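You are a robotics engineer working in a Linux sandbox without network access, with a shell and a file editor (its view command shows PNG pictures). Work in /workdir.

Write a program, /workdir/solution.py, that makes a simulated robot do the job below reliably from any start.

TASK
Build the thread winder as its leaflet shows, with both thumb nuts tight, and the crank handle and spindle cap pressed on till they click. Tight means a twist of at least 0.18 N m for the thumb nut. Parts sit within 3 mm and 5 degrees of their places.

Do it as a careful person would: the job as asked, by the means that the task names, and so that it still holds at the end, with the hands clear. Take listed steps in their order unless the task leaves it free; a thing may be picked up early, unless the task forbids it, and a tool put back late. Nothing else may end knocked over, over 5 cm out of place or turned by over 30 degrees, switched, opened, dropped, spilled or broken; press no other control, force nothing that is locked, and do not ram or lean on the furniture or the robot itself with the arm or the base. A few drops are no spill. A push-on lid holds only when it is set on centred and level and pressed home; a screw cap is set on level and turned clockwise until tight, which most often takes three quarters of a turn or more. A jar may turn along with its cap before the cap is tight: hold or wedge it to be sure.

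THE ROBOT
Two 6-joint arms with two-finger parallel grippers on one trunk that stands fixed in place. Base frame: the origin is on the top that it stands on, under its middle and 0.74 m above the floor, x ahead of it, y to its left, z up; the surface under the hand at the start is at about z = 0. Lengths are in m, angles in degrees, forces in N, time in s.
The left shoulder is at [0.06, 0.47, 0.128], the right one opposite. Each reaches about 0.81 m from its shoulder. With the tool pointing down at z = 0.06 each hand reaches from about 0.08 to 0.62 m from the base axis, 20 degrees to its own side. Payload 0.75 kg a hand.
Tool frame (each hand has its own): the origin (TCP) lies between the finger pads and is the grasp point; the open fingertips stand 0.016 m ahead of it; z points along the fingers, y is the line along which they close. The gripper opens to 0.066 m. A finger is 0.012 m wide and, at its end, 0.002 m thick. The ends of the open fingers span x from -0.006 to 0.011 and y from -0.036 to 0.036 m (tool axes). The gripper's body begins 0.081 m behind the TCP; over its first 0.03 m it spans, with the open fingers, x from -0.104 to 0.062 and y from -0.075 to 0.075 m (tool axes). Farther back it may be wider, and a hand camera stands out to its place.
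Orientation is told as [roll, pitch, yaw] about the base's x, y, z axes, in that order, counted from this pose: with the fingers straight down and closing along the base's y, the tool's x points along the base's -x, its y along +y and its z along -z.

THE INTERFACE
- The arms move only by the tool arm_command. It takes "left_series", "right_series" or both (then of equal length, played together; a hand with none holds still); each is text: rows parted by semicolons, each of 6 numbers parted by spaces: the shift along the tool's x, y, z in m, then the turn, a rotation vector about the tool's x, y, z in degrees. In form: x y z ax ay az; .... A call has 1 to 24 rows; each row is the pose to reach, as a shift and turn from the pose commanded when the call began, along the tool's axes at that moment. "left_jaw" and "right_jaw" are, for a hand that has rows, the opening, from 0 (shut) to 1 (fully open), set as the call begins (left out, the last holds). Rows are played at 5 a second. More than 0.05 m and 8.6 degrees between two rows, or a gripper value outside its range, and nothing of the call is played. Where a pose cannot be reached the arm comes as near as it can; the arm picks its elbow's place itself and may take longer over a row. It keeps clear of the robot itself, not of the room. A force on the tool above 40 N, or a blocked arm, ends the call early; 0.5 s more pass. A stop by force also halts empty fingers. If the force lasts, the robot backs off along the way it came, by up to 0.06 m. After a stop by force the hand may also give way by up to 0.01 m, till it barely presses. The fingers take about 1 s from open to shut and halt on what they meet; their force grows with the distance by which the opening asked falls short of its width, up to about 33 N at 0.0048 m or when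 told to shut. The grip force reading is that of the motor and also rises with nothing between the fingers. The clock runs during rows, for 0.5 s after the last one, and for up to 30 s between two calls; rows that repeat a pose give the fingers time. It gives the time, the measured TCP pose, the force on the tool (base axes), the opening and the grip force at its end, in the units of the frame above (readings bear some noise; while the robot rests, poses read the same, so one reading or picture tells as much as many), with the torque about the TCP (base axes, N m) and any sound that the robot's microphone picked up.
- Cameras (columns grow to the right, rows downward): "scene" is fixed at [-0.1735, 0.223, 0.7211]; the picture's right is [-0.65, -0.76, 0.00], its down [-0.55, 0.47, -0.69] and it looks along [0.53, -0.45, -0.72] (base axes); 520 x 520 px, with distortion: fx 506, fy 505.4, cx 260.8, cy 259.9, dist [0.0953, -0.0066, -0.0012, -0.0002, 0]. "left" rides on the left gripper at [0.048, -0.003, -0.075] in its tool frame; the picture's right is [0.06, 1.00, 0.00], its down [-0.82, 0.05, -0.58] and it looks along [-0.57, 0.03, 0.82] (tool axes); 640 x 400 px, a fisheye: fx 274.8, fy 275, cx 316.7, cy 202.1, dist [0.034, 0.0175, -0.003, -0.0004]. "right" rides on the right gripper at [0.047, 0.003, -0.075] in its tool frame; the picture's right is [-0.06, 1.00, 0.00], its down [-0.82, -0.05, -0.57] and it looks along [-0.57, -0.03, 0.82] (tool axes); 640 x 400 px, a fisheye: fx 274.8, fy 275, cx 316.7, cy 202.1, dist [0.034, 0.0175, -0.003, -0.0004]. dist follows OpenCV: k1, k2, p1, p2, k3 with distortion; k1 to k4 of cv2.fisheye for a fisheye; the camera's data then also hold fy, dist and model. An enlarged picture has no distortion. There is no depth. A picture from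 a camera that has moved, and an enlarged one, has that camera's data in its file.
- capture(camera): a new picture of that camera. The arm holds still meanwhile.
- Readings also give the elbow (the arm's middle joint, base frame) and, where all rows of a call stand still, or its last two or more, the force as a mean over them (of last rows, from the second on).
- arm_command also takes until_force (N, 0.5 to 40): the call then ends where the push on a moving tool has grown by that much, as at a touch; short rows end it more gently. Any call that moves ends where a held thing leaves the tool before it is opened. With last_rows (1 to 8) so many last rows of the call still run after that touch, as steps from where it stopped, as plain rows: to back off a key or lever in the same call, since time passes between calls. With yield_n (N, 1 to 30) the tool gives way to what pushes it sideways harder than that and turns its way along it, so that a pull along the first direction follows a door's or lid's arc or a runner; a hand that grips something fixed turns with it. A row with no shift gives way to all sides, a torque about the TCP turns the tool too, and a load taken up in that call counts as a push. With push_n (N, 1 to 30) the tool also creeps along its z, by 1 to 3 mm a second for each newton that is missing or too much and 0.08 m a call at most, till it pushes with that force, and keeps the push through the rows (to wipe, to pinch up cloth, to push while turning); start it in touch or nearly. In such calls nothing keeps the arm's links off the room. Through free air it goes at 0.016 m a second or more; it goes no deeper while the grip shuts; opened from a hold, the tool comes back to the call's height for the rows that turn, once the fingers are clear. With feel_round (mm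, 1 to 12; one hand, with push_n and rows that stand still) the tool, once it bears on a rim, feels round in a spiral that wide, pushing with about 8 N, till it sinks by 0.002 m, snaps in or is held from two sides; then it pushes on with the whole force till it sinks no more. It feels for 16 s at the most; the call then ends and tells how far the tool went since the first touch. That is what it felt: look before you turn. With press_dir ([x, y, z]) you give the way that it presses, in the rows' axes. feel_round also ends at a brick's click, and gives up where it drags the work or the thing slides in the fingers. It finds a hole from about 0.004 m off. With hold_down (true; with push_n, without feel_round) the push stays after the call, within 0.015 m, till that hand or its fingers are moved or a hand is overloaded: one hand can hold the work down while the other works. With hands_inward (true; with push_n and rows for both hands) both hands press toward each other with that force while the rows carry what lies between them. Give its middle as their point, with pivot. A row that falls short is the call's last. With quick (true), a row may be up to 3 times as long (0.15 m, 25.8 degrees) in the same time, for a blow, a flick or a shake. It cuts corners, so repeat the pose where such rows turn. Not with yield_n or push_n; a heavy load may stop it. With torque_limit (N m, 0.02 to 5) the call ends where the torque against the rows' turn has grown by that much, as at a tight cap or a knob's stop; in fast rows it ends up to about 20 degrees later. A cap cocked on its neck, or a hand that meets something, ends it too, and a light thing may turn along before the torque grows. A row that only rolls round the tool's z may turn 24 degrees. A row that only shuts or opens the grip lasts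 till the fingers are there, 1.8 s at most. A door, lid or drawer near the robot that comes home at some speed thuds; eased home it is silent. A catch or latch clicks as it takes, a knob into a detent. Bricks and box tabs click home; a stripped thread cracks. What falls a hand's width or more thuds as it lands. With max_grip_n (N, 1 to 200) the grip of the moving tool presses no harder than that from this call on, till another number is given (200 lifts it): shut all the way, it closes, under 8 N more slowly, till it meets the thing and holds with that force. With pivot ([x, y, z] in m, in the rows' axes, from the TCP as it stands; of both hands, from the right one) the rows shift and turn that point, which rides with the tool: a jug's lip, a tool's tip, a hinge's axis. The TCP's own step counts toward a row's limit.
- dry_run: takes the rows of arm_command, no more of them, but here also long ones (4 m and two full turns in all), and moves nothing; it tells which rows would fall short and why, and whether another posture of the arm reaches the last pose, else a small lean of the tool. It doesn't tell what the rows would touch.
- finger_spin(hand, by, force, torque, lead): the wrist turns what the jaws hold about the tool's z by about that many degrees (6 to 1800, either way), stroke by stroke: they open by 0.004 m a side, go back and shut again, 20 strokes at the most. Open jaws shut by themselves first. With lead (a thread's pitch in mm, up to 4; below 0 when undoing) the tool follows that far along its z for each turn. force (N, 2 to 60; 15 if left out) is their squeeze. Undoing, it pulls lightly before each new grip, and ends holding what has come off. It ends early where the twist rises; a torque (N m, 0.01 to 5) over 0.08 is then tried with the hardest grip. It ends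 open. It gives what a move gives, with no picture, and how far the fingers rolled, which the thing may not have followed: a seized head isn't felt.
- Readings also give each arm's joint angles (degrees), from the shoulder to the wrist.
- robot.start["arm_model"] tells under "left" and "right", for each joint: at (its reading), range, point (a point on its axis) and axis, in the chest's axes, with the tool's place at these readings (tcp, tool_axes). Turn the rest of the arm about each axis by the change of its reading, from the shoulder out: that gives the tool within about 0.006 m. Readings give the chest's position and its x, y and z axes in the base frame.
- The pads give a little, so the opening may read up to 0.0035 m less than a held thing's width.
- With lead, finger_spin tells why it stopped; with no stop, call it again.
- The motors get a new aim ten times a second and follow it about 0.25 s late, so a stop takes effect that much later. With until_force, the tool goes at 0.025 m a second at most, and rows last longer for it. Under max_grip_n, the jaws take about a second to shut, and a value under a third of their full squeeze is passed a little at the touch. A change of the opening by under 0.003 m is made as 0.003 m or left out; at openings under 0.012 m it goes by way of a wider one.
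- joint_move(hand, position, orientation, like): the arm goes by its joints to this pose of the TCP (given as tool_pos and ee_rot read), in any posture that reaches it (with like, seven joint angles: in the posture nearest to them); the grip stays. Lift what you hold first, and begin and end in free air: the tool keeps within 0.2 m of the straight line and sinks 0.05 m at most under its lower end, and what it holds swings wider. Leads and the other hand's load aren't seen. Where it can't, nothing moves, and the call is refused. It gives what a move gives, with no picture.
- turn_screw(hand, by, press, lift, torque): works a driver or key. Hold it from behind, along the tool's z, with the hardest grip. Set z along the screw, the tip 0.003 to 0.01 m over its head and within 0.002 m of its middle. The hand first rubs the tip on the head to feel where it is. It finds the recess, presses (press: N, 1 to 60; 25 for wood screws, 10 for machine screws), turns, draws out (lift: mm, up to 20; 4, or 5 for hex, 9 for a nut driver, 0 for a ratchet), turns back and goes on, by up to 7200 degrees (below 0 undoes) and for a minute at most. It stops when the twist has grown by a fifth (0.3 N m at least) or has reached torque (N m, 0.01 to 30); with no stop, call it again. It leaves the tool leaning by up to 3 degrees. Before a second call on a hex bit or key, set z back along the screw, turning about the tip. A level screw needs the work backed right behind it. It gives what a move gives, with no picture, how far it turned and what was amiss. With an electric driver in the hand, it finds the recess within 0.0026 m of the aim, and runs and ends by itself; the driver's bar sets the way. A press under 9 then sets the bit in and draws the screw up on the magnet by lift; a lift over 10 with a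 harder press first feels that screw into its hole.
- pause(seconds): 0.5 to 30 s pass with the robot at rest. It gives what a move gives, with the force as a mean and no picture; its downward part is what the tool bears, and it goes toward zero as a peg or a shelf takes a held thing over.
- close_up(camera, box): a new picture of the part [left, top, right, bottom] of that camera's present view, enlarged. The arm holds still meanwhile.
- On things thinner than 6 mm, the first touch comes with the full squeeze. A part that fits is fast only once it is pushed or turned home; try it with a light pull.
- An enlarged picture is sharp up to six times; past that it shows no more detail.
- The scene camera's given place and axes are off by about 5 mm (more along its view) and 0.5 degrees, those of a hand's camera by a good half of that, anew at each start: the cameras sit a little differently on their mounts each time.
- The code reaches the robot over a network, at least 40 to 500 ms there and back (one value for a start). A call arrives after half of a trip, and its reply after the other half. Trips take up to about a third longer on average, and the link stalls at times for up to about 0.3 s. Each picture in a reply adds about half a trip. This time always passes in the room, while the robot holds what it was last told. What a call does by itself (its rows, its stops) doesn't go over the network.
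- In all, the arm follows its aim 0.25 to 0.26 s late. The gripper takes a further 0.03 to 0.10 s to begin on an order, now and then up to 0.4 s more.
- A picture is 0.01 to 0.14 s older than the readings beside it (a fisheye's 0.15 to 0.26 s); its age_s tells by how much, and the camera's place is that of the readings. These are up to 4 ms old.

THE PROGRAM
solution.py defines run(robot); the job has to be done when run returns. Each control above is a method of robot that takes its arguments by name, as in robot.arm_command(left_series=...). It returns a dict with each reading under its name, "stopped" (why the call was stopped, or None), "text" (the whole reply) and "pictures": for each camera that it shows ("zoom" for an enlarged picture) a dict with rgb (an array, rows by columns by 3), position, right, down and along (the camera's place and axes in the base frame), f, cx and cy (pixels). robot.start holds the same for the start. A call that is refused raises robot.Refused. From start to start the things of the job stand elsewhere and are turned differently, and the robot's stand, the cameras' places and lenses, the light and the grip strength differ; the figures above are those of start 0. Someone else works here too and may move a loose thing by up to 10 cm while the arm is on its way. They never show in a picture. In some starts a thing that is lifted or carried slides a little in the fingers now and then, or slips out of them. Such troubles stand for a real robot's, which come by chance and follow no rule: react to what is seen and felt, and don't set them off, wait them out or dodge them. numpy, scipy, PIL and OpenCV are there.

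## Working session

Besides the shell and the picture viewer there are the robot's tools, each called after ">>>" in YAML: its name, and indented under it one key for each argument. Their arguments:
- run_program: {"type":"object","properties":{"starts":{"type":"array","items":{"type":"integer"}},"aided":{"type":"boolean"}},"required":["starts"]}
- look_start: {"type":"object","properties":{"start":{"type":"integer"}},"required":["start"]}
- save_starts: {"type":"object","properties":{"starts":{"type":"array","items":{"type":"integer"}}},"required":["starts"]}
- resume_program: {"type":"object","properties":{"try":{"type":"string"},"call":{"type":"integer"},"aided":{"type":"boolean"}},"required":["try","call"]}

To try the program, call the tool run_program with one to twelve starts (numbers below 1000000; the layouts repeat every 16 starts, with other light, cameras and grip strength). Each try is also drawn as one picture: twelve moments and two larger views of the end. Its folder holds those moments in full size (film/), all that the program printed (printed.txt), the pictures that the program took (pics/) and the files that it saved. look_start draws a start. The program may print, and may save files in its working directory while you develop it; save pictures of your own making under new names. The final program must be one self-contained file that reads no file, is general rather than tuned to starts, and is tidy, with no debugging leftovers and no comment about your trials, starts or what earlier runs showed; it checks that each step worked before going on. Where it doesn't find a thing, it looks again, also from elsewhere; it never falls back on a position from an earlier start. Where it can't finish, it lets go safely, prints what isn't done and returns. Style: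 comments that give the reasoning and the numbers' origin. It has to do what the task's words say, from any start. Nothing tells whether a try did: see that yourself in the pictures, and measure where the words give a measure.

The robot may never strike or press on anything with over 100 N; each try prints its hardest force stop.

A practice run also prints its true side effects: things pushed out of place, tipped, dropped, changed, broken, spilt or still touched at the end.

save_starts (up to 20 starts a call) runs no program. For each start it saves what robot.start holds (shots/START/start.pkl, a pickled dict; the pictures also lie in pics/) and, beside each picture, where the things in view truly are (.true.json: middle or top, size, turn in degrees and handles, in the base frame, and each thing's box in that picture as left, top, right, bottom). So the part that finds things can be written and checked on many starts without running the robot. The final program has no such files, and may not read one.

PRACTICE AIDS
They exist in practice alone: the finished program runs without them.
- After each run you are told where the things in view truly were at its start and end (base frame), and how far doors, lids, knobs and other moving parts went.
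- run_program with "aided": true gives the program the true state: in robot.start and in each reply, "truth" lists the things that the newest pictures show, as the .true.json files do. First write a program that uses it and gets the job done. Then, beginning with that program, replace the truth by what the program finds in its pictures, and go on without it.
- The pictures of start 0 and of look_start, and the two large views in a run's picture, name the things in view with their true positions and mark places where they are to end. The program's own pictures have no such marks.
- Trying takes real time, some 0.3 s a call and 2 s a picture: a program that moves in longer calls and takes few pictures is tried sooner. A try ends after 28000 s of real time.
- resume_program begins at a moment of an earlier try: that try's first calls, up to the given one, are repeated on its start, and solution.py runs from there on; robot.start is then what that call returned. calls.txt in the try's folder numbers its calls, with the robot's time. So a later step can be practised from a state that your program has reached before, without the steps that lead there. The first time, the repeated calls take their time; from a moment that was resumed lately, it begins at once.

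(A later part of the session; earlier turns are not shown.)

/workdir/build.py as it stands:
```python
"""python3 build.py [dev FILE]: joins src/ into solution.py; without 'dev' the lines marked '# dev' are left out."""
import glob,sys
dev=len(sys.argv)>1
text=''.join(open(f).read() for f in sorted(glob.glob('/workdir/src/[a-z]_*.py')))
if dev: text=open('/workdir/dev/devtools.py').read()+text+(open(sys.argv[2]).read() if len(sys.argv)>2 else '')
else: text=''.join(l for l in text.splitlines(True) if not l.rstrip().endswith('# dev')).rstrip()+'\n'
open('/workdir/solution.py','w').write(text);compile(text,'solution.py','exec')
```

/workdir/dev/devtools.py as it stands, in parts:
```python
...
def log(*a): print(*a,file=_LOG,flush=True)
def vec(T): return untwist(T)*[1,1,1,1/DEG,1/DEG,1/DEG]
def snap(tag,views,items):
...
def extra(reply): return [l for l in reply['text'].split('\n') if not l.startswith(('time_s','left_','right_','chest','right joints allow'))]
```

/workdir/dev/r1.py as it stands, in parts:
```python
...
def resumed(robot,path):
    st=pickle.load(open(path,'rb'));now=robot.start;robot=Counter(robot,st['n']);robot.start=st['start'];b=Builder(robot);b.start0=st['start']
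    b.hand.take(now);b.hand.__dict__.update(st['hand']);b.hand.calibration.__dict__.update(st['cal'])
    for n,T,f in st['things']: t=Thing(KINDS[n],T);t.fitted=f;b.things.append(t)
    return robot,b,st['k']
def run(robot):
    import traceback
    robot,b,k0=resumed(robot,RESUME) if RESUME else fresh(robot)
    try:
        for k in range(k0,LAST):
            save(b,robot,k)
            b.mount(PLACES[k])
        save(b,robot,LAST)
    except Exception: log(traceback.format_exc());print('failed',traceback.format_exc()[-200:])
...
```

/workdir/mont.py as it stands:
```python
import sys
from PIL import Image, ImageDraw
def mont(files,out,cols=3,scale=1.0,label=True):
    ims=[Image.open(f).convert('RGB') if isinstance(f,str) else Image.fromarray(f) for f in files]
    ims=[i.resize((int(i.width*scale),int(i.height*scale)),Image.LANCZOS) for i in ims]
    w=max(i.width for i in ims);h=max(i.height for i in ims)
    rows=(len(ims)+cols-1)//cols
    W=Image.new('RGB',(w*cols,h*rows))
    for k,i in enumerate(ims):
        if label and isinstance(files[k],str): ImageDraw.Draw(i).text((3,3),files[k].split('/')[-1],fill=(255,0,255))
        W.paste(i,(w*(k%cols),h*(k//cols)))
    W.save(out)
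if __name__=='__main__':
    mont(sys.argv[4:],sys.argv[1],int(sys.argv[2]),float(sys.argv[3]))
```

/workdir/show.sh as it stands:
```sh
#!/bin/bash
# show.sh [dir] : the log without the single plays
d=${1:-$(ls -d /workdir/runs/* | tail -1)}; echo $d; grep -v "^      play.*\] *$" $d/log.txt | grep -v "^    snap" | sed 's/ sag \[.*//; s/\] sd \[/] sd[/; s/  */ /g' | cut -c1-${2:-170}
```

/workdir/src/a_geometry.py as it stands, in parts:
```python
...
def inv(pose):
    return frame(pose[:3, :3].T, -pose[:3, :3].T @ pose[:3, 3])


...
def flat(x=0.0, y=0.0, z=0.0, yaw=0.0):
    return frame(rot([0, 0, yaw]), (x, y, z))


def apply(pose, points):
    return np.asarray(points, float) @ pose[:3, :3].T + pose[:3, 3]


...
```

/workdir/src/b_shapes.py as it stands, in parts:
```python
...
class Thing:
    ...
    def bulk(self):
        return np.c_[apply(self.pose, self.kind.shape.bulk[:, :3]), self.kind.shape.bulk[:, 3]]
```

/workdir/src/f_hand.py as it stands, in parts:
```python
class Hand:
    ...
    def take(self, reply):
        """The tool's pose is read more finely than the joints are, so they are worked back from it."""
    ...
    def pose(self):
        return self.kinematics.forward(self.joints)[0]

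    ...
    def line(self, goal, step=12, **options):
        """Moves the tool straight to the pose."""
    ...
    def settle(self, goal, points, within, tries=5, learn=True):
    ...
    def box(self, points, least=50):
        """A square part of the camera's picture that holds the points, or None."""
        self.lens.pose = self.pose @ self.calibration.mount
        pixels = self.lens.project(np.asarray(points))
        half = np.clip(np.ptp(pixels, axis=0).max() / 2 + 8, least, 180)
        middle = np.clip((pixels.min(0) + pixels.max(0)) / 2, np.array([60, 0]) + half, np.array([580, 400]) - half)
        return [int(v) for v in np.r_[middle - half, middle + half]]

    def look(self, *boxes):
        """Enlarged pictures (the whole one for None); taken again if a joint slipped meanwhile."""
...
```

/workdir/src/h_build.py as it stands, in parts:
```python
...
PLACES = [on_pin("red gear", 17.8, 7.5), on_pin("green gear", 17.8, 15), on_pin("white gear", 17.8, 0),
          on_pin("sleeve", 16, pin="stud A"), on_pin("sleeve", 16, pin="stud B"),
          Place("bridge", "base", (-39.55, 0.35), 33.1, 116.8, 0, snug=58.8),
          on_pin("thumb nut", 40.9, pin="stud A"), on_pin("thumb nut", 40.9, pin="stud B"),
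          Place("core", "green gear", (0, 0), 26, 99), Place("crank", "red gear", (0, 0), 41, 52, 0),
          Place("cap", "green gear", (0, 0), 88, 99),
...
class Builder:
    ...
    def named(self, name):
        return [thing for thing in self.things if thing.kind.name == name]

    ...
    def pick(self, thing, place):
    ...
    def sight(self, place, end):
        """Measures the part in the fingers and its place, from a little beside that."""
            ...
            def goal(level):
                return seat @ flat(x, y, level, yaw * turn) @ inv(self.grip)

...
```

```bash
cd /workdir; ./show.sh
```

```text
/workdir/runs/023_start0
=== step 1 call 50 t 63.1 cpu 0
 choose green gear score 8.5 pitch,turn,end,src,dst [ 22. 135. 15. 13.97 13.98] at [457.22 45.2 -0.02]
 route rise 0 spare 2.6 ends [12.81 18.74]
 fit green gear share 0.77 n 258 moved [ 0.17 -2.05 -0.84 0.22 -0.07 -0.11] sd[0.21 0.21 0.54 0.19 0.18 0.32]
 settle [2.99 2.69 1.62 0.71]
 gripped 10.9 32.9
 vantage 37 cost 0.39 (0, 0, 0)
 route rise 45 spare 2.0 ends [47.74 10. ]
 fit green gear share 0.74 n 234 moved [ 0.75 -1.08 -0.22 -0.06 -0.14 -0.17] sd[0.17 0.17 0.12 0.44 0.4 0.46]
 fit base share 0.73 n 397 moved [-0.56 -0.25 0.52 0.3 0.21 0.01] sd[0.31 0.18 0.43 0.22 0.23 0.19]
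 settle [0.82 1.34 0.86 0.59 0.83 1.18]
 down 12.7 [ 0.5 -0.19 13.08 0.04 0.05 -0.1 ]
 down 8.2 [ 0.04 -0.3 8.73 0.01 0.07 0.06]
 down 3.7 [-0.48 -0.05 3.48 -0.02 0.11 -0.06]
 down -0.8 [-0.46 0.07 1.07 0.16 0.19 0.14]
 down -2.0 [-0.86 0.6 1.05 0.25 0.4 -0.01]
 fit base share 0.59 n 520 moved [ 0.17 -0.35 0.34 -0.3 0.03 -0.28] sd[0.38 0.24 0.51 0.2 0.2 0.16]
 fit green gear share 0.77 n 256 moved [ 0.21 -0.31 0.9 -0.16 -0.14 0.64] sd[0.19 0.18 0.49 0.2 0.19 0.31]
=== step 2 call 81 t 106.6 cpu 5
 choose white gear score 7.8 pitch,turn,end,src,dst [ 15. 112.5 247.5 13.99 11.65] at [341.05 2.25 -0.06]
 route rise 0 spare 0.4 ends [23.63 30.93]
 fit white gear share 0.70 n 200 moved [-0.13 -2.58 -0.32 0.23 -0.23 0.24] sd[0.13 0.25 0.36 0.32 0.31 0.17]
 settle [1.69 1.35 0.82]
 gripped 52.1 32.8
 vantage 13 cost 0.53 (14, 25, 22)
 route rise 150 spare -1.9 ends [23.9 8.14]
 fit white gear share 0.52 n 198 moved [ 0.27 -1.02 -0.62 0.19 0.51 0.15] sd[0.12 0.27 0.27 0.34 0.34 0.21]
 fit base share 0.69 n 510 moved [-0.54 -0.29 -0.89 -0.38 -0.33 0.11] sd[0.24 0.12 0.32 0.19 0.17 0.08]
 settle [1.73 0.94 0.43]
 down 12.7 [-0.5 -0.06 12.71 -0.01 0.14 -0.29]
 down 8.2 [-0.09 -0.23 8.59 -0. 0.12 -0.05]
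 down 3.7 [ 0.01 -0.28 4.05 -0.09 0.05 -0. ]
 down -0.8 [-0.16 -0.38 0.55 -0.22 0.08 0.06]
 down -2.0 [-0.14 -0.66 0.45 -0.36 0.13 -0.21]
 fit base share 0.77 n 356 moved [-0.14 0.36 -0.16 0.24 0.16 0.02] sd[0.43 0.16 0.48 0.23 0.18 0.13]
 fit white gear share 0.67 n 187 moved [ 0.23 -0.75 0.71 0.21 0.13 -0.44] sd[0.12 0.24 0.34 0.34 0.4 0.19]
=== step 3 call 109 t 148.0 cpu 9
 choose sleeve score 7.2 pitch,turn,end,src,dst [ 0. 135. 45. 11.21 7.64] at [374.84 -81.68 -0.03]
 route rise 45 spare 5.2 ends [29.58 32.2 ]
 fit sleeve share 0.85 n 164 moved [ 1.51 -2.28 0.36 0.34 -0.1 -0. ] sd[0.16 0.16 0.59 0.37 0.38 0. ]
 settle [1.64 1.59 0.46]
 gripped 14.9 32.9
 vantage 37 cost 0.46 (28, 0, 0)
 route rise 0 spare 1.2 ends [15.22 16.27]
 fit sleeve share 0.61 n 139 moved [-0.4 0.16 -0.31 0.21 0.44 0. ] sd[0.14 0.17 0.37 0.48 0.47 0. ]
 fit base share 0.74 n 209 moved [ 1.69 -0.05 0.44 -0.04 0.21 0.18] sd[0.2 0.55 1.06 0.25 0.16 0.23]
 settle [0.62 0.51]
 down 34.8 [ 0.15 0.05 34.64 -0.06 -0.21 0.02]
 down 30.2 [ 0.4 -0.43 31.01 0.14 0.02 0.09]
 down 25.8 [-0.09 0.27 26.89 0.08 -0.03 -0.18]
 down 21.2 [ 0.12 0.2 21.7 0.07 -0.15 -0.14]
 down 16.8 [ 0.66 0.4 16.8 0.18 -0.14 0.12]
 down 12.2 [ 0.26 0.18 13.16 0.11 -0.06 0.15]
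 down 7.8 [ 0.3 0.39 7.84 0.03 -0.1 0.1 ]
 down 3.2 [ 0.21 0.63 3.33 0.23 -0.02 0.15]
 down -1.2 [ 0.08 0.18 -0.12 0.01 0.08 0.08]
 down -2.0 [ 0.23 0.25 -0.2 0.08 0. 0.08]
 fit base share 0.61 n 191 moved [-0.3 0.32 -0.89 0.26 0.14 -0.08] sd[0.34 0.73 0.88 0.25 0.19 0.32]
 fit sleeve share 0.77 n 115 moved [-0.03 0.38 0.47 0.12 -0.14 -0. ] sd[0.2 0.2 0.76 0.55 0.6 0. ]
=== step 4 call 141 t 193.7 cpu 15
 choose sleeve score 3.9 pitch,turn,end,src,dst [ 8. 120. 60. 13.99 6.26] at [401.89 -4.36 -0.04]
 route rise 20 spare 4.2 ends [12.22 32.69]
 fit sleeve share 0.83 n 165 moved [ 0.51 -1.56 -0.89 0.71 0.05 0. ] sd[0.16 0.24 0.59 0.37 0.38 0. ]
 settle [2.3 1.11 2.09 0.56]
 gripped 14.9 32.7
 vantage 12 cost 0.42 (0, 25, 0)
 route rise 110 spare 2.1 ends [28.67 13.92]
 fit sleeve share 0.55 n 141 moved [ 0.5 -1.25 0.63 -0.14 0.06 -0. ] sd[0.12 0.14 0.21 0.34 0.39 0. ]
 fit base share 0.63 n 325 moved [-0.62 0.07 2.13 -0.06 -0.22 -0. ] sd[0.31 0.33 0.45 0.21 0.18 0.24]
 settle [1.1 0.95 0.65 0.27]
 down 34.8 [-0.39 0.96 35.63 -0.01 -0.04 0.16]
 down 30.2 [-0.6 2.6 34.55 0.56 0.16 0.19]
 settle [2.21]
 down 33.0 [-0.46 1.59 33.88 0.13 0.15 -0.1 ]
 down 28.5 [-0.46 2.01 33.62 0.71 -0.09 0.16]
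 settle [1.38]
 down 32.1 [ 0.42 1.75 33.89 0.3 0.03 -0.02]
 down 27.6 [ 0.15 1.09 29.39 0.23 0.02 -0.17]
 down 23.1 [-0.3 0.41 24.65 0.17 0.15 0.11]
 down 18.6 [ 0.05 0.33 20.92 0.29 0.14 0.35]
 down 14.1 [-0.02 0.34 16.45 0.06 0.04 -0.01]
 down 9.6 [-0.04 0.36 10.87 -0.04 0.27 -0.11]
 down 5.1 [-0.11 0.4 6.7 0.12 0.05 -0.1 ]
 down 0.6 [ 0.06 0.29 1.26 -0.01 0.15 -0.22]
 down -2.0 [ 0. 0.12 -0.44 -0.1 0.12 -0.2 ]
 fit base share 0.58 n 264 moved [ 0.14 -0.08 -1.01 -0.18 -0.22 -0.19] sd[0.37 0.33 0.49 0.22 0.19 0.26]
 fit sleeve share 0.81 n 125 moved [ 0.55 -0.21 1.25 0.59 0.24 -0. ] sd[0.19 0.25 0.67 0.53 0.56 0. ]
=== step 5 call 180 t 249.0 cpu 23
 choose bridge score 11.2 pitch,turn,end,src,dst [ 0. 0. 0. 13.35 11.4 ] at [ 397.03 -226.31 9.99]
 route rise 75 spare 2.3 ends [23.18 37.7 ]
 look again 1.0440642042756454
 fit bridge share 0.82 n 217 moved [-0.23 0.69 0.21 0. 0.05 0.8 ] sd[0.21 0.12 0.47 0.49 0.31 0.13]
 settle [1.71 0.97 0.68]
 gripped 41.5 32.6
 vantage 37 cost 2.22 (0, 25, 0)
 route rise 0 spare 1.4 ends [24.15 13.03]
 fit bridge share 0.81 n 203 moved [-0.42 -0.05 -0.26 -0.23 -0.17 0.07] sd[0.15 0.12 0.3 1.01 0.24 0.11]
 fit base share 0.72 n 358 moved [-1.01 -0.45 -0.3 0.04 -0.07 0.21] sd[1.19 0.52 1.15 0.29 0.28 0.18]
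 settle [0.53]
 down 24.2 [-0.44 0.35 23.52 -0.06 -0.08 0. ]
 down 19.7 [-0.37 0.67 19.29 -0.08 -0.08 0.05]
 down 15.2 [-0.28 -0.19 14.39 -0.01 -0.15 -0. ]
 down 10.7 [-0.5 -0.2 10.05 -0.14 0.05 0.16]
 down 6.2 [-0.03 -0.37 5.14 -0.07 -0.04 0.11]
 down 1.7 [-0.4 0.01 1.13 0.01 -0.02 -0.05]
 down -2.0 [-0.98 0.39 0.46 0.11 0.18 -0.03]
 look again 0.6437638133743467
 fit base share 0.75 n 636 moved [-0.17 0.28 0.44 0.14 -0.1 -0.01] sd[0.68 0.14 0.36 0.23 0.17 0.09]
 fit bridge share 0.96 n 124 moved [-0.72 0.35 1.03 -0.25 0.28 -0.12] sd[0.42 0.14 0.61 0.93 0.47 0.14]
=== step 6 call 213 t 292.1 cpu 26
```

```bash
cd /workdir; python3 - <<'E'
s=open('dev/r1.py').read();open('dev/common.py','w').write(s[:s.index('def run(robot)')]);open('dev/r1.py','w').write(s[s.index('def run(robot)'):])
s=open('build.py').read();s=s.replace("+text+(open","+text+open('/workdir/dev/common.py').read()+(open");open('build.py','w').write(s)
E
cat > dev/r2.py <<'E'
def run(robot):
    robot,b,k=resumed(robot,'/workdir/runs/023_start0/state6.pkl');h=b.hand;place=PLACES[6]
    thing=min(b.named('thumb nut'),key=lambda t:t.pose[0,3]);end=b.pick(thing,place);b.sight(place,end)
    seat=b.seat(place,end);goal=lambda z:seat@flat(z=z)@inv(b.grip);where=lambda:vec(inv(seat)@h.pose@b.grip)
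    h.line(goal(24));h.settle(goal(14.3),apply(b.grip,[(0,0,0)]),0.45)
    for z in (11,9,7,5):
        h.line(goal(z),learn=False);log('down',z,where())
    snap('nut',h.look(h.box(thing.bulk()[:,:3],80)),[])
    log('CALL',robot.n)
    r=h.take(robot.finger_spin(hand='right',by=360,force=15,torque=0.25,lead=1.0));log(r['text']);log(where())
    snap('nut',h.look(h.box(thing.bulk()[:,:3],80)),[])
    r=h.take(robot.finger_spin(hand='right',by=1800,force=15,torque=0.25,lead=1.0));log(*extra(r),r['time_s']);log(where())
    snap('nut',h.look(h.box(thing.bulk()[:,:3],80)),[])
E
python3 build.py dev dev/r2.py
```

```text
(no output)
```

>>> resume_program:
  try: "023_start0"
  call: 213

```text
start 0: the program crashed; ended at 303 s after 6 calls; force stops 0; side effects: none; picture: runs/024_start0/film.png
truly, at the start (base frame, m): winder base middle [0.246, -0.223, 0.033], turned -101.0 degrees; large red gear middle [0.157, 0.03, 0.026], turned -95.0 degrees; white gear middle [0.327, 0.009, 0.006], turned -65.0 degrees; green spindle gear middle [0.442, 0.055, 0.05], turned -77.0 degrees; bridge plate middle [0.389, -0.218, 0.014], turned -87.0 degrees; spacer sleeve middle [0.363, -0.074, 0.009], turned -73.0 degrees; spacer sleeve middle [0.388, 0.004, 0.009], turned -67.0 degrees; empty yellow core middle [0.266, -0.422, 0.031], turned -99.0 degrees; thread guide middle [0.365, -0.382, 0.036], turned -119.0 degrees; tension disc middle [0.454, -0.262, 0.005], turned -91.0 degrees; tension disc middle [0.375, -0.466, 0.005], turned -123.0 degrees; teal thread spool middle [0.453, -0.486, 0.046], turned -101.0 degrees; thumb nut middle [0.411, -0.051, 0.007], turned 81.0 degrees; thumb nut middle [0.452, -0.197, 0.007], turned 90.0 degrees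; crank handle middle [0.218, -0.508, 0.019], turned -63.0 degrees; spindle cap middle [0.197, -0.446, 0.008], turned 109.0 degrees
truly, at the end (base frame, m): winder base middle [0.246, -0.223, 0.033], turned -101.0 degrees; large red gear middle [0.263, -0.141, 0.044], turned -48.0 degrees; white gear middle [0.251, -0.2, 0.024], turned 134.0 degrees; green spindle gear middle [0.242, -0.242, 0.068], turned -86.0 degrees; bridge plate middle [0.254, -0.183, 0.037], turned -101.0 degrees; spacer sleeve middle [0.274, -0.088, 0.025], turned -56.0 degrees; empty yellow core middle [0.266, -0.422, 0.031], turned -99.0 degrees; thread guide middle [0.365, -0.382, 0.036], turned -119.0 degrees; tension disc middle [0.454, -0.262, 0.005], turned -91.0 degrees; tension disc middle [0.375, -0.466, 0.005], turned -123.0 degrees; teal thread spool middle [0.453, -0.486, 0.046], turned -101.0 degrees; thumb nut middle [0.411, -0.051, 0.007], turned 81.0 degrees; thumb nut middle [0.452, -0.197, 0.007], turned 90.0 degrees; crank handle middle [0.218, -0.508, 0.019], turned -63.0 degrees; spindle cap middle [0.197, -0.446, 0.008], turned 109.0 degrees; wooden rest middle [0.389, -0.217, 0.005], turned -86.0 degrees
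Traceback (most recent call last):
  File "solution.py", line 1295, in run
    thing=min(b.named('thumb nut'),key=lambda t:t.pose[0,3]);end=b.pick(thing,place);b.sight(place,end)
                                                                 ~~~~~~^^^^^^^^^^^^^
  File "solution.py", line 1141, in pick
    raise Trouble(f"the {kind.name} is not where it was")
<run_path>.Trouble: the thumb nut is not where it was
```

```bash
cd /workdir; ./show.sh "" 400 | grep -v "^left\|^chest"; d=$(ls -d runs/* | tail -1); python3 mont.py /tmp/a.png 4 0.7 $d/fits/00{2,4,5,6}*
```

```text
/workdir/runs/024_start0
 choose thumb nut score 12.3 pitch,turn,end,src,dst [ 0. 0. 150. 13.84 12.35] at [423.43 -59.95 -0.02]
 route rise 45 spare 8.6 ends [28.06 35. ]
 look again 0.9384279331209904
 fit thumb nut share 0.41 n 140 moved [-2.48 0.95 1.88 -0.06 -0.18 -2.42] sd[0.24 0.13 0.62 0.49 0.47 1.95]Traceback (most recent call last):
  File "/workdir/mont.py", line 14, in <module>
    mont(sys.argv[4:],sys.argv[1],int(sys.argv[2]),float(sys.argv[3]))
    ~~~~^^^^^^^^^^^^^^^^^^^^^^^^^^^^^^^^^^^^^^^^^^^^^^^^^^^^^^^^^^^^^^
  File "/workdir/mont.py", line 4, in mont
    ims=[Image.open(f).convert('RGB') if isinstance(f,str) else Image.fromarray(f) for f in files]
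         ~~~~~~~~~~^^^
    fp = builtins.open(filename, "rb")
FileNotFoundError: [Errno 2] No such file or directory: 'runs/024_start0/fits/002*'
```

View /tmp/a.png

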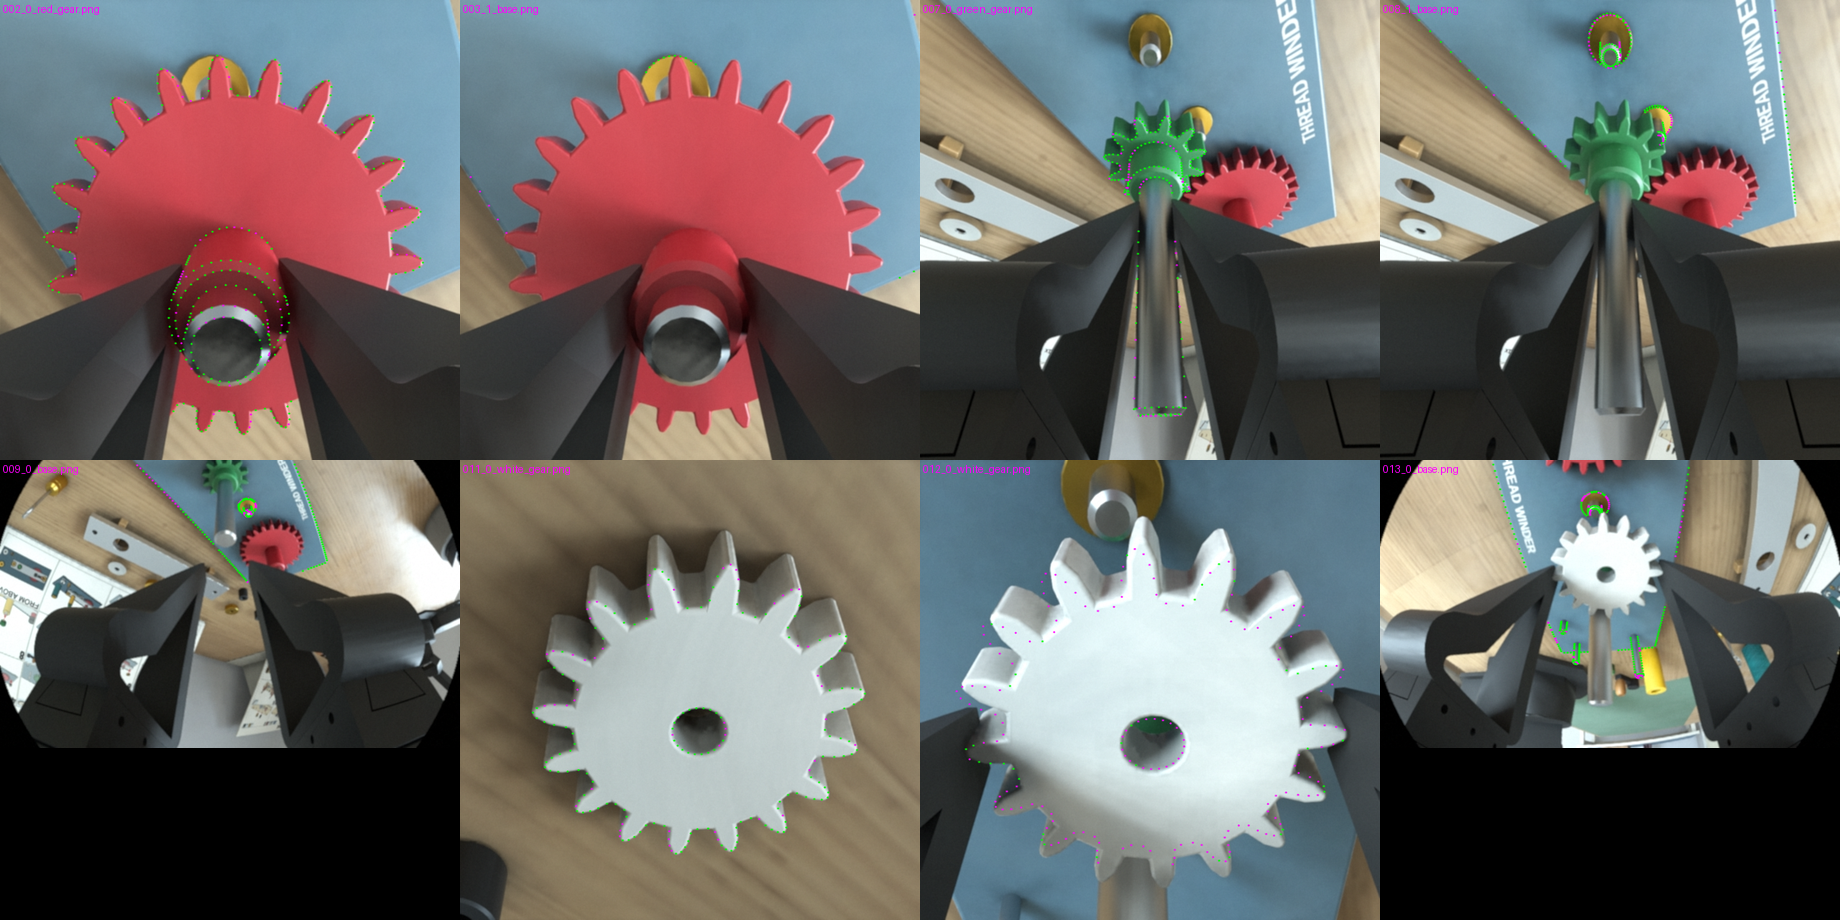

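```bash
cd /workdir && ls && ls src dev && wc -l src/* dev/* && ls runs | tail -5 && ls runs/024_start0 runs/024_start0/fits
```

```text
build.py
dev
mont.py
pics
runs
shots
show.sh
solution.py
src
start0
dev:
__pycache__
calib.pkl
common.py
devtools.py
fitarm.py
geo.py
kin.py
lib0.py
load.py
models0.py
models1.py
par1.pkl
par2.pkl
probe.pkl
r1.py
r2.py
survey.pkl
util.py

src:
a_geometry.py
b_shapes.py
c_vision.py
d_finder.py
e_arm.py
f_hand.py
g_plan.py
h_build.py
     121 src/a_geometry.py
     262 src/b_shapes.py
     162 src/c_vision.py
      74 src/d_finder.py
      93 src/e_arm.py
     154 src/f_hand.py
      89 src/g_plan.py
     280 src/h_build.py
       0 dev/__pycache__
   15576 dev/calib.pkl
      18 dev/common.py
      39 dev/devtools.py
      50 dev/fitarm.py
     220 dev/geo.py
      20 dev/kin.py
      29 dev/lib0.py
      27 dev/load.py
      28 dev/models0.py
      75 dev/models1.py
       5 dev/par1.pkl
       2 dev/par2.pkl
     951 dev/probe.pkl
      10 dev/r1.py
      13 dev/r2.py
   20152 dev/survey.pkl
      38 dev/util.py
   38488 totalwc: dev/__pycache__: Is a directory
```

```bash
cd /workdir && cat src/a_geometry.py src/b_shapes.py
```

```text
"""Builds the thread winder in the order of its leaflet.

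The arm's readings are off by degrees, while the bores leave some tenths of a millimetre, so
everything is measured with the hand's camera: edge models of the base and of the parts are fitted
to its pictures. Views of the base calibrate the joints, each part is measured again in the fingers,
and only the last centimetres are driven by the readings.

Lengths are in mm and angles in radians, unless said otherwise; a pose is a 4 x 4 matrix. A part's
origin is the middle of its underside. Sizes were measured in enlarged pictures of the parts.
"""
import cv2
import numpy as np
from scipy.spatial import ConvexHull
from scipy.spatial.transform import Rotation

DEG = np.pi / 180
UP = np.array([0.0, 0.0, 1.0])
DOWN = np.diag([-1.0, 1.0, -1.0])  # the tool's axes at zero roll, pitch and yaw


class Trouble(Exception):
    """A step that could not be done or confirmed."""


# ---------------------------------------------------------------- geometry

def frame(axes=np.eye(3), at=(0, 0, 0)):
    pose = np.eye(4)
    pose[:3, :3], pose[:3, 3] = axes, at
    return pose


def inv(pose):
    return frame(pose[:3, :3].T, -pose[:3, :3].T @ pose[:3, 3])


def rot(vector):
    return cv2.Rodrigues(np.asarray(vector, float))[0]


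def rotvec(axes):
    return Rotation.from_matrix(axes).as_rotvec()


def twist(vector):
    return frame(rot(vector[3:]), vector[:3])


def untwist(pose):
    return np.r_[pose[:3, 3], rotvec(pose[:3, :3])]


def flat(x=0.0, y=0.0, z=0.0, yaw=0.0):
    return frame(rot([0, 0, yaw]), (x, y, z))


def apply(pose, points):
    return np.asarray(points, float) @ pose[:3, :3].T + pose[:3, 3]


def unit(vectors):
    return vectors / np.maximum(np.linalg.norm(vectors, axis=-1, keepdims=True), 1e-12)


def norm(vector):
    return float(np.linalg.norm(vector))


def yaw_of(pose):
    return np.arctan2(pose[1, 0] - pose[0, 1], pose[0, 0] + pose[1, 1])


def tilt_of(pose):
    return np.arccos(np.clip(pose[2, 2], -1, 1))


def wrap(angle, period=2 * np.pi):
    return (angle + period / 2) % period - period / 2


def nearest_rotation(matrix):
    u, _, vt = np.linalg.svd(matrix)
    return u @ vt


def ring(count, radius=1.0, z=0.0):
    angles = np.arange(count) * 2 * np.pi / count
    return np.c_[radius * np.cos(angles), radius * np.sin(angles), np.full(count, float(z))]


def corners(xs, ys, zs):
    return [(x, y, z) for x in xs for y in ys for z in zs]


def hull(points):
    """A convex solid, as rows (normal, offset) of its bounding planes."""
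    planes = ConvexHull(np.asarray(points, float)).equations
    return planes[np.unique(planes.round(6), axis=0, return_index=True)[1]]


def drum(x, y, radius, z0, z1):
    """A standing cylinder as a twelve-sided solid of about the same section."""
    sides = ring(12)
    return np.r_[np.c_[sides, -sides @ [x, y, 0] - 0.985 * radius], [[0, 0, 1, -z1], [0, 0, -1, z0]]]


def moved(solid, pose):
    normals = solid[:, :3] @ pose[:3, :3].T
    return np.c_[normals, solid[:, 3] - normals @ pose[:3, 3]]


def hidden(points, eye, solid, margin):
    """Whether the sight lines from the points to the eye cross the solid, grown by the margin."""
    a = points @ solid[:, :3].T + solid[:, 3] - margin
    b = solid[:, :3] @ eye + solid[:, 3] - margin
    cross = a / np.where(a == b, 1e-9, a - b)
    enter = np.where((a > 0) & (b <= 0), cross, 0).max(1)
    leave = np.where((a <= 0) & (b > 0), cross, 1).min(1)
    return ~((a > 0) & (b > 0)).any(1) & (enter < leave)


# ---------------------------------------------------------------- shapes

class Shape:
    """The edges that a thing shows, the solids that hide what is behind it, and its bulk.

    Edges are sharp creases, the outlines of turned walls and the outlines of rounded ribs. The bulk
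    is a cloud of points with a radius each, which the gripper has to keep clear of.
    """

    def __init__(self):
        self.creases = np.zeros((0, 13))  # point, tangent, the two faces' normals, own solid
        self.ribs = np.zeros((0, 11))  # point on the axis, tangent, outward, radius, own solid
        self.walls = []  # x, y, lower radius and height, upper radius and height, own solid
        self.solids = []
        self.bulk = np.zeros((0, 4))

    def crease(self, points, tangents, face_a, face_b):
        columns = [np.broadcast_to(c, points.shape) for c in (points, tangents, face_a, face_b)]
        self.creases = np.r_[self.creases, np.c_[(*columns, np.full(len(points), len(self.solids)))]]
        return self

    def line(self, a, b, face_a, face_b, count):
        a, b = np.array(a, float), np.array(b, float)
        return self.crease(np.linspace(a, b, 2 * count + 1)[1::2], unit(b - a), face_a, face_b)

    def rib(self, a, b, radius, outward, count):
        a, b = np.array(a, float), np.array(b, float)
        rest = np.r_[unit(b - a), unit(np.array(outward, float)), radius, len(self.solids)]
        self.ribs = np.r_[self.ribs, np.c_[np.linspace(a, b, 2 * count + 1)[1::2], np.tile(rest, (count, 1))]]
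        return self

    def circle(self, radius, z, x=0.0, y=0.0, faces=((0, 1), (0, 1))):
        out = ring(24 if radius < 6.5 else 40)
        return self.crease(out * radius + (x, y, z), np.cross(UP, out), *[out * r + UP * h for r, h in faces])

    def lathe(self, profile, x=0.0, y=0.0, smooth=()):
        """A turned piece; its profile (radius, height) runs from the foot up and in over the top."""
        profile = np.array(profile, float)
        steps = unit(np.diff(profile, axis=0))
        faces = np.r_[[[0, -1]], np.c_[steps[:, 1], -steps[:, 0]], [[0, 1]]]
        for i, (radius, z) in enumerate(profile):
            if i not in smooth:
                self.circle(radius, z, x, y, faces[i:i + 2])
        for a, b in zip(profile[:-1], profile[1:]):
            if b[1] - a[1] > 1.9:
                self.walls.append((x, y, *a, *b, len(self.solids)))
        return self.round_solid(profile[:, 0].max(), profile[0, 1], profile[-1, 1], x, y)

    def round_solid(self, radius, z0, z1, x=0.0, y=0.0):
        self.solids.append(drum(x, y, radius, z0, z1))
        for z in np.linspace(z1, z0, int((z1 - z0) / 7) + 2):
            if radius < 4.5:
                points = np.array([[x, y, z, radius]])
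            else:
                count = int(radius * 0.9) + 6
                points = np.c_[ring(count, radius, z) + (x, y, 0), np.zeros(count)]
            self.bulk = np.r_[self.bulk, points]
        return self

    def box_solid(self, xs, ys, zs):
        self.solids.append(hull(corners(xs, ys, zs)))
        top = np.array(corners(*[np.linspace(a, b, int((b - a) / 7) + 2) for a, b in (xs, ys)], zs[1:]))
        self.bulk = np.r_[self.bulk, np.c_[top, np.zeros(len(top))]]
        return self

    def rounded_box(self, xs, ys, zs, radius, pitch):
        (x0, x1), (y0, y1), (z0, z1) = [(a + radius, b - radius) for a, b in (xs, ys, zs)]
        for z, up in ((z0, -1), (z1, 1)):
            for side, x, y in ((-1, x0, y0), (1, x1, y1)):
                self.rib((x0, y, z), (x1, y, z), radius, (0, side, up), int((x1 - x0) / pitch))
                self.rib((x, y0, z), (x, y1, z), radius, (side, 0, up), int((y1 - y0) / pitch))
        return self.box_solid(*[(a + radius / 2, b - radius / 2) for a, b in (xs, ys, zs)])

    def bore(self, radius, z):
        """The mouth of a bore, with its 1 mm chamfer."""
        return self.circle(radius + 1, z).circle(radius, z - 1)

    def teeth(self, count):
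        """The top outline of a 12 mm thick gear of module 3, with a tooth on the x axis."""
        pitch = 1.5 * count
        flank = np.array([(pitch - 3.75, 2.05, 12), (pitch, 1.73, 12), (pitch + 2.4, 0.62, 12)])
        tooth = np.r_[flank * (1, -1, 1), flank[::-1]]
        outline = np.concatenate([apply(flat(yaw=k * 2 * np.pi / count), tooth) for k in range(count)])
        for a, b in zip(outline, np.roll(outline, -1, 0)):
            self.line(a, b, UP, UP, 2 if norm(b - a) > 2.5 else 1)
        self.round_solid(pitch + 2.4, 0, 11.9)
        self.solids[-1] = drum(0, 0, pitch, 0, 11.9)
        return self

    def edges(self, eye, others=()):
        """Points and tangents of the edges seen from the eye, past the other solids."""
        c, r = self.creases, self.ribs
        sight = unit(eye - c[:, :3])
        facing = np.maximum((sight * c[:, 6:9]).sum(1), (sight * c[:, 9:12]).sum(1)) > 0.03
        found = [c[facing][:, [0, 1, 2, 3, 4, 5, 12]]]
        aside = unit(np.cross(r[:, 3:6], eye - r[:, :3]))
        lean = (aside * r[:, 6:9]).sum(1)
        rims = r[:, :3] + aside * (np.sign(lean) * r[:, 9])[:, None]
        found.append(np.c_[rims, r[:, 3:6], r[:, 10]][abs(lean) > 0.7071])
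        for x, y, r0, z0, r1, z1, own in self.walls:
            dx, dy = eye[0] - x, eye[1] - y
            cosine = (r0 + (r1 - r0) / (z1 - z0) * (eye[2] - z0)) / max(np.hypot(dx, dy), 1e-6)
            count = int(np.clip((z1 - z0) / 1.5, 3, 16))
            for side in (-1, 1) if abs(cosine) < 0.9 else ():
                angle = np.arctan2(dy, dx) + side * np.arccos(cosine)
                a, b = [np.array([x + k * np.cos(angle), y + k * np.sin(angle), z]) for k, z in ((r0, z0), (r1, z1))]
                rest = np.tile(np.r_[unit(b - a), own], (count, 1))
                found.append(np.c_[np.linspace(a, b, 2 * count + 1)[1::2], rest])
        found = np.concatenate(found)
        for k, solid in enumerate(self.solids):
            found = found[(found[:, 6] == k) | ~hidden(found[:, :3], eye, solid, -0.1)]
        for solid in others:
            found = found[~hidden(found[:, :3], eye, solid, 0.8)]
        return found[:, :3], found[:, 3:6]


# The base's pins by the part that each takes: x, y, radius and height of the tip. Its plate's top is at 16.
PINS = {"stud A": (-137.1, 0.35, 2.94, 52.25), "stud B": (58.0, 0.35, 2.94, 52.25),
        "red gear": (-82.8, 0.35, 4.0, 32.0), "white gear": (-22.27, 0.35, 4.0, 32.0),
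        "green gear": (20.18, 0.35, 4.0, 32.0), "thread guide": (90.65, -41.72, 3.0, 30.1),
        "tension disc": (132.85, -35.68, 3.0, 42.05), "spool": (125.2, 30.9, 4.03, 65.5)}


def base_shape():
    shape = Shape().rounded_box((-155, 155), (-59.85, 59.85), (7, 16), 1.5, 4.2)
    for name, (x, y, radius, top) in PINS.items():
        chamfer = 1.0
        if name.endswith("gear"):
            shape.lathe([(8.8, 16), (8.8, 17.8)], x, y)
            chamfer = 1.18
        shape.lathe([(radius, 16), (radius, top - chamfer), (radius - chamfer, top)], x, y, smooth=[0])
    return shape


def bridge_shape():
    shape = Shape()
    for z, up in ((0, -UP), (7.8, UP)):
        for side in (-1, 1):
            shape.line((-109.5, 21 * side, z), (109.5, 21 * side, z), up, (0, side, 0), 60)
            shape.line((109.5 * side, -21, z), (109.5 * side, 21, z), up, (side, 0, 0), 16)
    for x, radius in ((-97.55, 3.55), (-43.25, 10.1), (59.75, 11.1), (97.55, 3.55)):
        shape.circle(radius, 7.8, x)
    return shape.box_solid((-109.5, 109.5), (-21, 21), (0, 7.8))


def nut_shape():
    """A twelve-sided wheel, 26 across its flats, on a boss."""
    shape = Shape().lathe([(7.1, 0), (7.1, 4)], smooth=[1]).circle(3.2, 13)
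    for k in range(12):
        turn, half = rot([0, 0, k * np.pi / 6]), np.tan(np.pi / 12)
        for r, z, a, b in ((13, 4.6, (0.7, 0, -0.7), (1, 0, 0)), (13, 12.4, (1, 0, 0), (0.7, 0, 0.7)),
                           (12.4, 13, (0.7, 0, 0.7), UP)):
            shape.line(turn @ (r, -r * half, z), turn @ (r, r * half, z), turn @ a, turn @ b, 4)
    return shape.round_solid(13.2, 4, 13)


def guide_shape():
    """A brass foot with a wire, and on that an eye which faces along x."""
    shape = Shape().lathe([(8.9, 0), (8.9, 15.5), (8.9, 20.5), (5.95, 23.5)])
    shape.lathe([(1.95, 23.5), (1.95, 52.5)], smooth=[0, 1])
    middle = np.array([0, 0, 61.4])
    eye = [middle + 6.85 * np.array([0, np.sin(a), -np.cos(a)]) for a in np.linspace(0.3, 2 * np.pi - 0.3, 25)]
    for a, b in zip(eye[:-1], eye[1:]):
        for outward in (a + b - 2 * middle, 2 * middle - a - b, (1, 0, 0), (-1, 0, 0)):
            shape.rib(a, b, 1.9, outward, 1)
    shape.bulk = np.r_[shape.bulk, np.c_[eye, np.full(25, 2)]]
    return shape


def crank_shape():
    """The origin is under the hub; the arm and the knob lie toward -x."""
    shape = Shape().lathe([(12, 0), (12, 10.3), (12, 14.1), (10.8, 15.3)])
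    shape.lathe([(6, 9), (9, 13.8), (9, 33.5), (6, 37.7)], -40.2, smooth=[2])
    return shape.rounded_box((-46.2, -8), (-7, 7), (0, 8.9), 1.7, 2.0)


def tube_shape(radius, height, bore):
    profile = [(radius - 0.6, 0), (radius, 0.6), (radius, height - 0.6), (radius - 0.6, height)]
    return Shape().bore(bore, height).lathe(profile, smooth=[0])


def finger_shape(gap):
    """The fingers in the tool's frame: wedges whose tips lie off its axis, toward the camera."""
    shape = Shape()
    for side in (-1, 1):
        def corner(back, near, outer):
            return (10.5 + 0.196 * back if near else 0.5 - 0.363 * back,
                    side * (gap / 2 + (1.64 + 0.452 * back if outer else 0.102 * back)), 16 - back)
        inward = (0, -side, 0)
        shape.line(corner(0, 0, 0), corner(0, 1, 0), inward, UP, 14)
        shape.line(corner(0, 1, 0), corner(0, 1, 1), (1, 0, 0), UP, 3)
        shape.line(corner(1, 0, 0), corner(40, 0, 0), inward, (-1, 0, 0), 25)
        shape.line(corner(1, 1, 1), corner(35, 1, 1), (1, 0, 0.3), (0, side, 0), 25)
        shape.line(corner(1, 1, 0), corner(40, 1, 0), (1, 0, 0.3), inward, 12)
        shape.solids.append(hull([corner(b, n, o) for b in (0, 62) for n in (0, 1) for o in (0, 1)]))
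        shape.solids.append(hull(corners((-25, 31), (side * (gap / 2 + 6), side * (gap / 2 + 32)), (-44, -81))))
    return shape


def leaflet_shape():
    """An A3 card that stands on its long edge and leans back, toward +x, at 64 degrees."""
    shape, slope = Shape(), np.array([np.cos(64 * DEG), 0, np.sin(64 * DEG)])
    face, left = np.cross(slope, (0, 1, 0)), np.array([0, 210, 0])
    shape.line(-left, left, face, face, 60)
    for corner in (left, -left):
        shape.line(corner, corner + 90 * slope, face, face, 15)
    sheet = [k * left + s * slope for k in np.linspace(-1, 1, 36) for s in np.arange(0, 298, 11)]
    shape.bulk = np.c_[sheet, np.zeros(len(sheet))]
    shape.solids.append(hull([k * left + p for k in (-1, 1) for p in (0 * slope, 297 * slope, (260, 0, 0))]))
    return shape


class Kind:
    """What is known of one kind of thing.

    patch: colour, height, half length and half width of its top face (a disc has no length).
    period: the turn, in degrees, after which it looks the same; 0 if it is round.
    grip: its width between the fingers, and how high above its underside the fingertips end.
    across: the turn between the directions, from its y on, along which it can be gripped; 0 for any.
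    lies: how high above the table it lies while it is loose.
    """

    def __init__(self, name, shape, patch, period=0, grip=(0, 0), across=0, count=1, lies=0):
        self.name, self.shape, self.patch, self.count, self.lies = name, shape, patch, count, lies
        self.period, self.across = period * DEG, across * DEG
        self.width, self.tips = grip
        self.height = shape.bulk[:, 2].max()


# Large and distinct things come first: once found, they explain what might be taken for a small one.
KINDS = {kind.name: kind for kind in (
    Kind("base", base_shape(), ("blue", 16, 155, 60), 360),
    Kind("leaflet", leaflet_shape(), ("pale", 0, 210, 0), 360),
    Kind("bridge", bridge_shape(), ("pale", 8, 109, 21), 360, (42, 0.5), 180, lies=10),
    Kind("red gear", Shape().teeth(24).lathe([(9.45, 12), (9.45, 39.8), (8.25, 41)])
         .lathe([(6, 41), (6, 50.8), (4.8, 52)]), ("red", 12, 0, 36), 15, (18.9, 22)),
    Kind("white gear", Shape().circle(4.3, 12).teeth(16), ("pale", 12, 0, 24), 22.5, (52.8, 3), 22.5),
    Kind("green gear", Shape().teeth(12).lathe([(10.45, 12), (10.45, 26)])
         .lathe([(6, 26), (6, 97.8), (4.8, 99)]), ("green", 12, 0, 18), 30, (12, 33)),
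    Kind("spool", Shape().lathe([(17, 4), (18.6, 6), (18.6, 87.8)], smooth=[0]).bore(4.35, 92)
         .lathe([(12.7, 87.8), (12.7, 92)]), ("yellow", 92, 0, 12.7), 0, (37.2, 55)),
    Kind("core", tube_shape(13.4, 62, 6.3), ("yellow", 62, 0, 13.4), 0, (26.8, 32)),
    Kind("crank", crank_shape(), ("black", 15, 0, 12), 360, (24, 3), 180),
    Kind("cap", Shape().lathe([(10.95, 0), (10.95, 9), (10.95, 12), (8, 15)]), ("green", 12, 0, 11), 0, (21.9, 3)),
    Kind("thumb nut", nut_shape(), ("yellow", 13, 0, 13), 30, (26, 3), 30, count=2),
    Kind("thread guide", guide_shape(), ("yellow", 20, 0, 9), 180, (17.8, 6)),
    Kind("tension disc", Shape().bore(3.3, 9).lathe([(14.95, 0), (14.95, 8), (4.3, 9)], smooth=[2]),
         ("pale", 8, 0, 15), 0, (29.9, 2), count=2),
    Kind("sleeve", tube_shape(7.95, 17.1, 3.25), ("black", 17, 0, 8), 0, (15.9, 5), count=2))}


class Thing:
    def __init__(self, kind, pose):
        self.kind, self.pose, self.fitted = kind, pose, False

    def solids(self):
        return [moved(solid, self.pose) for solid in self.kind.shape.solids]

    def bulk(self):
        return np.c_[apply(self.pose, self.kind.shape.bulk[:, :3]), self.kind.shape.bulk[:, 3]]
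```

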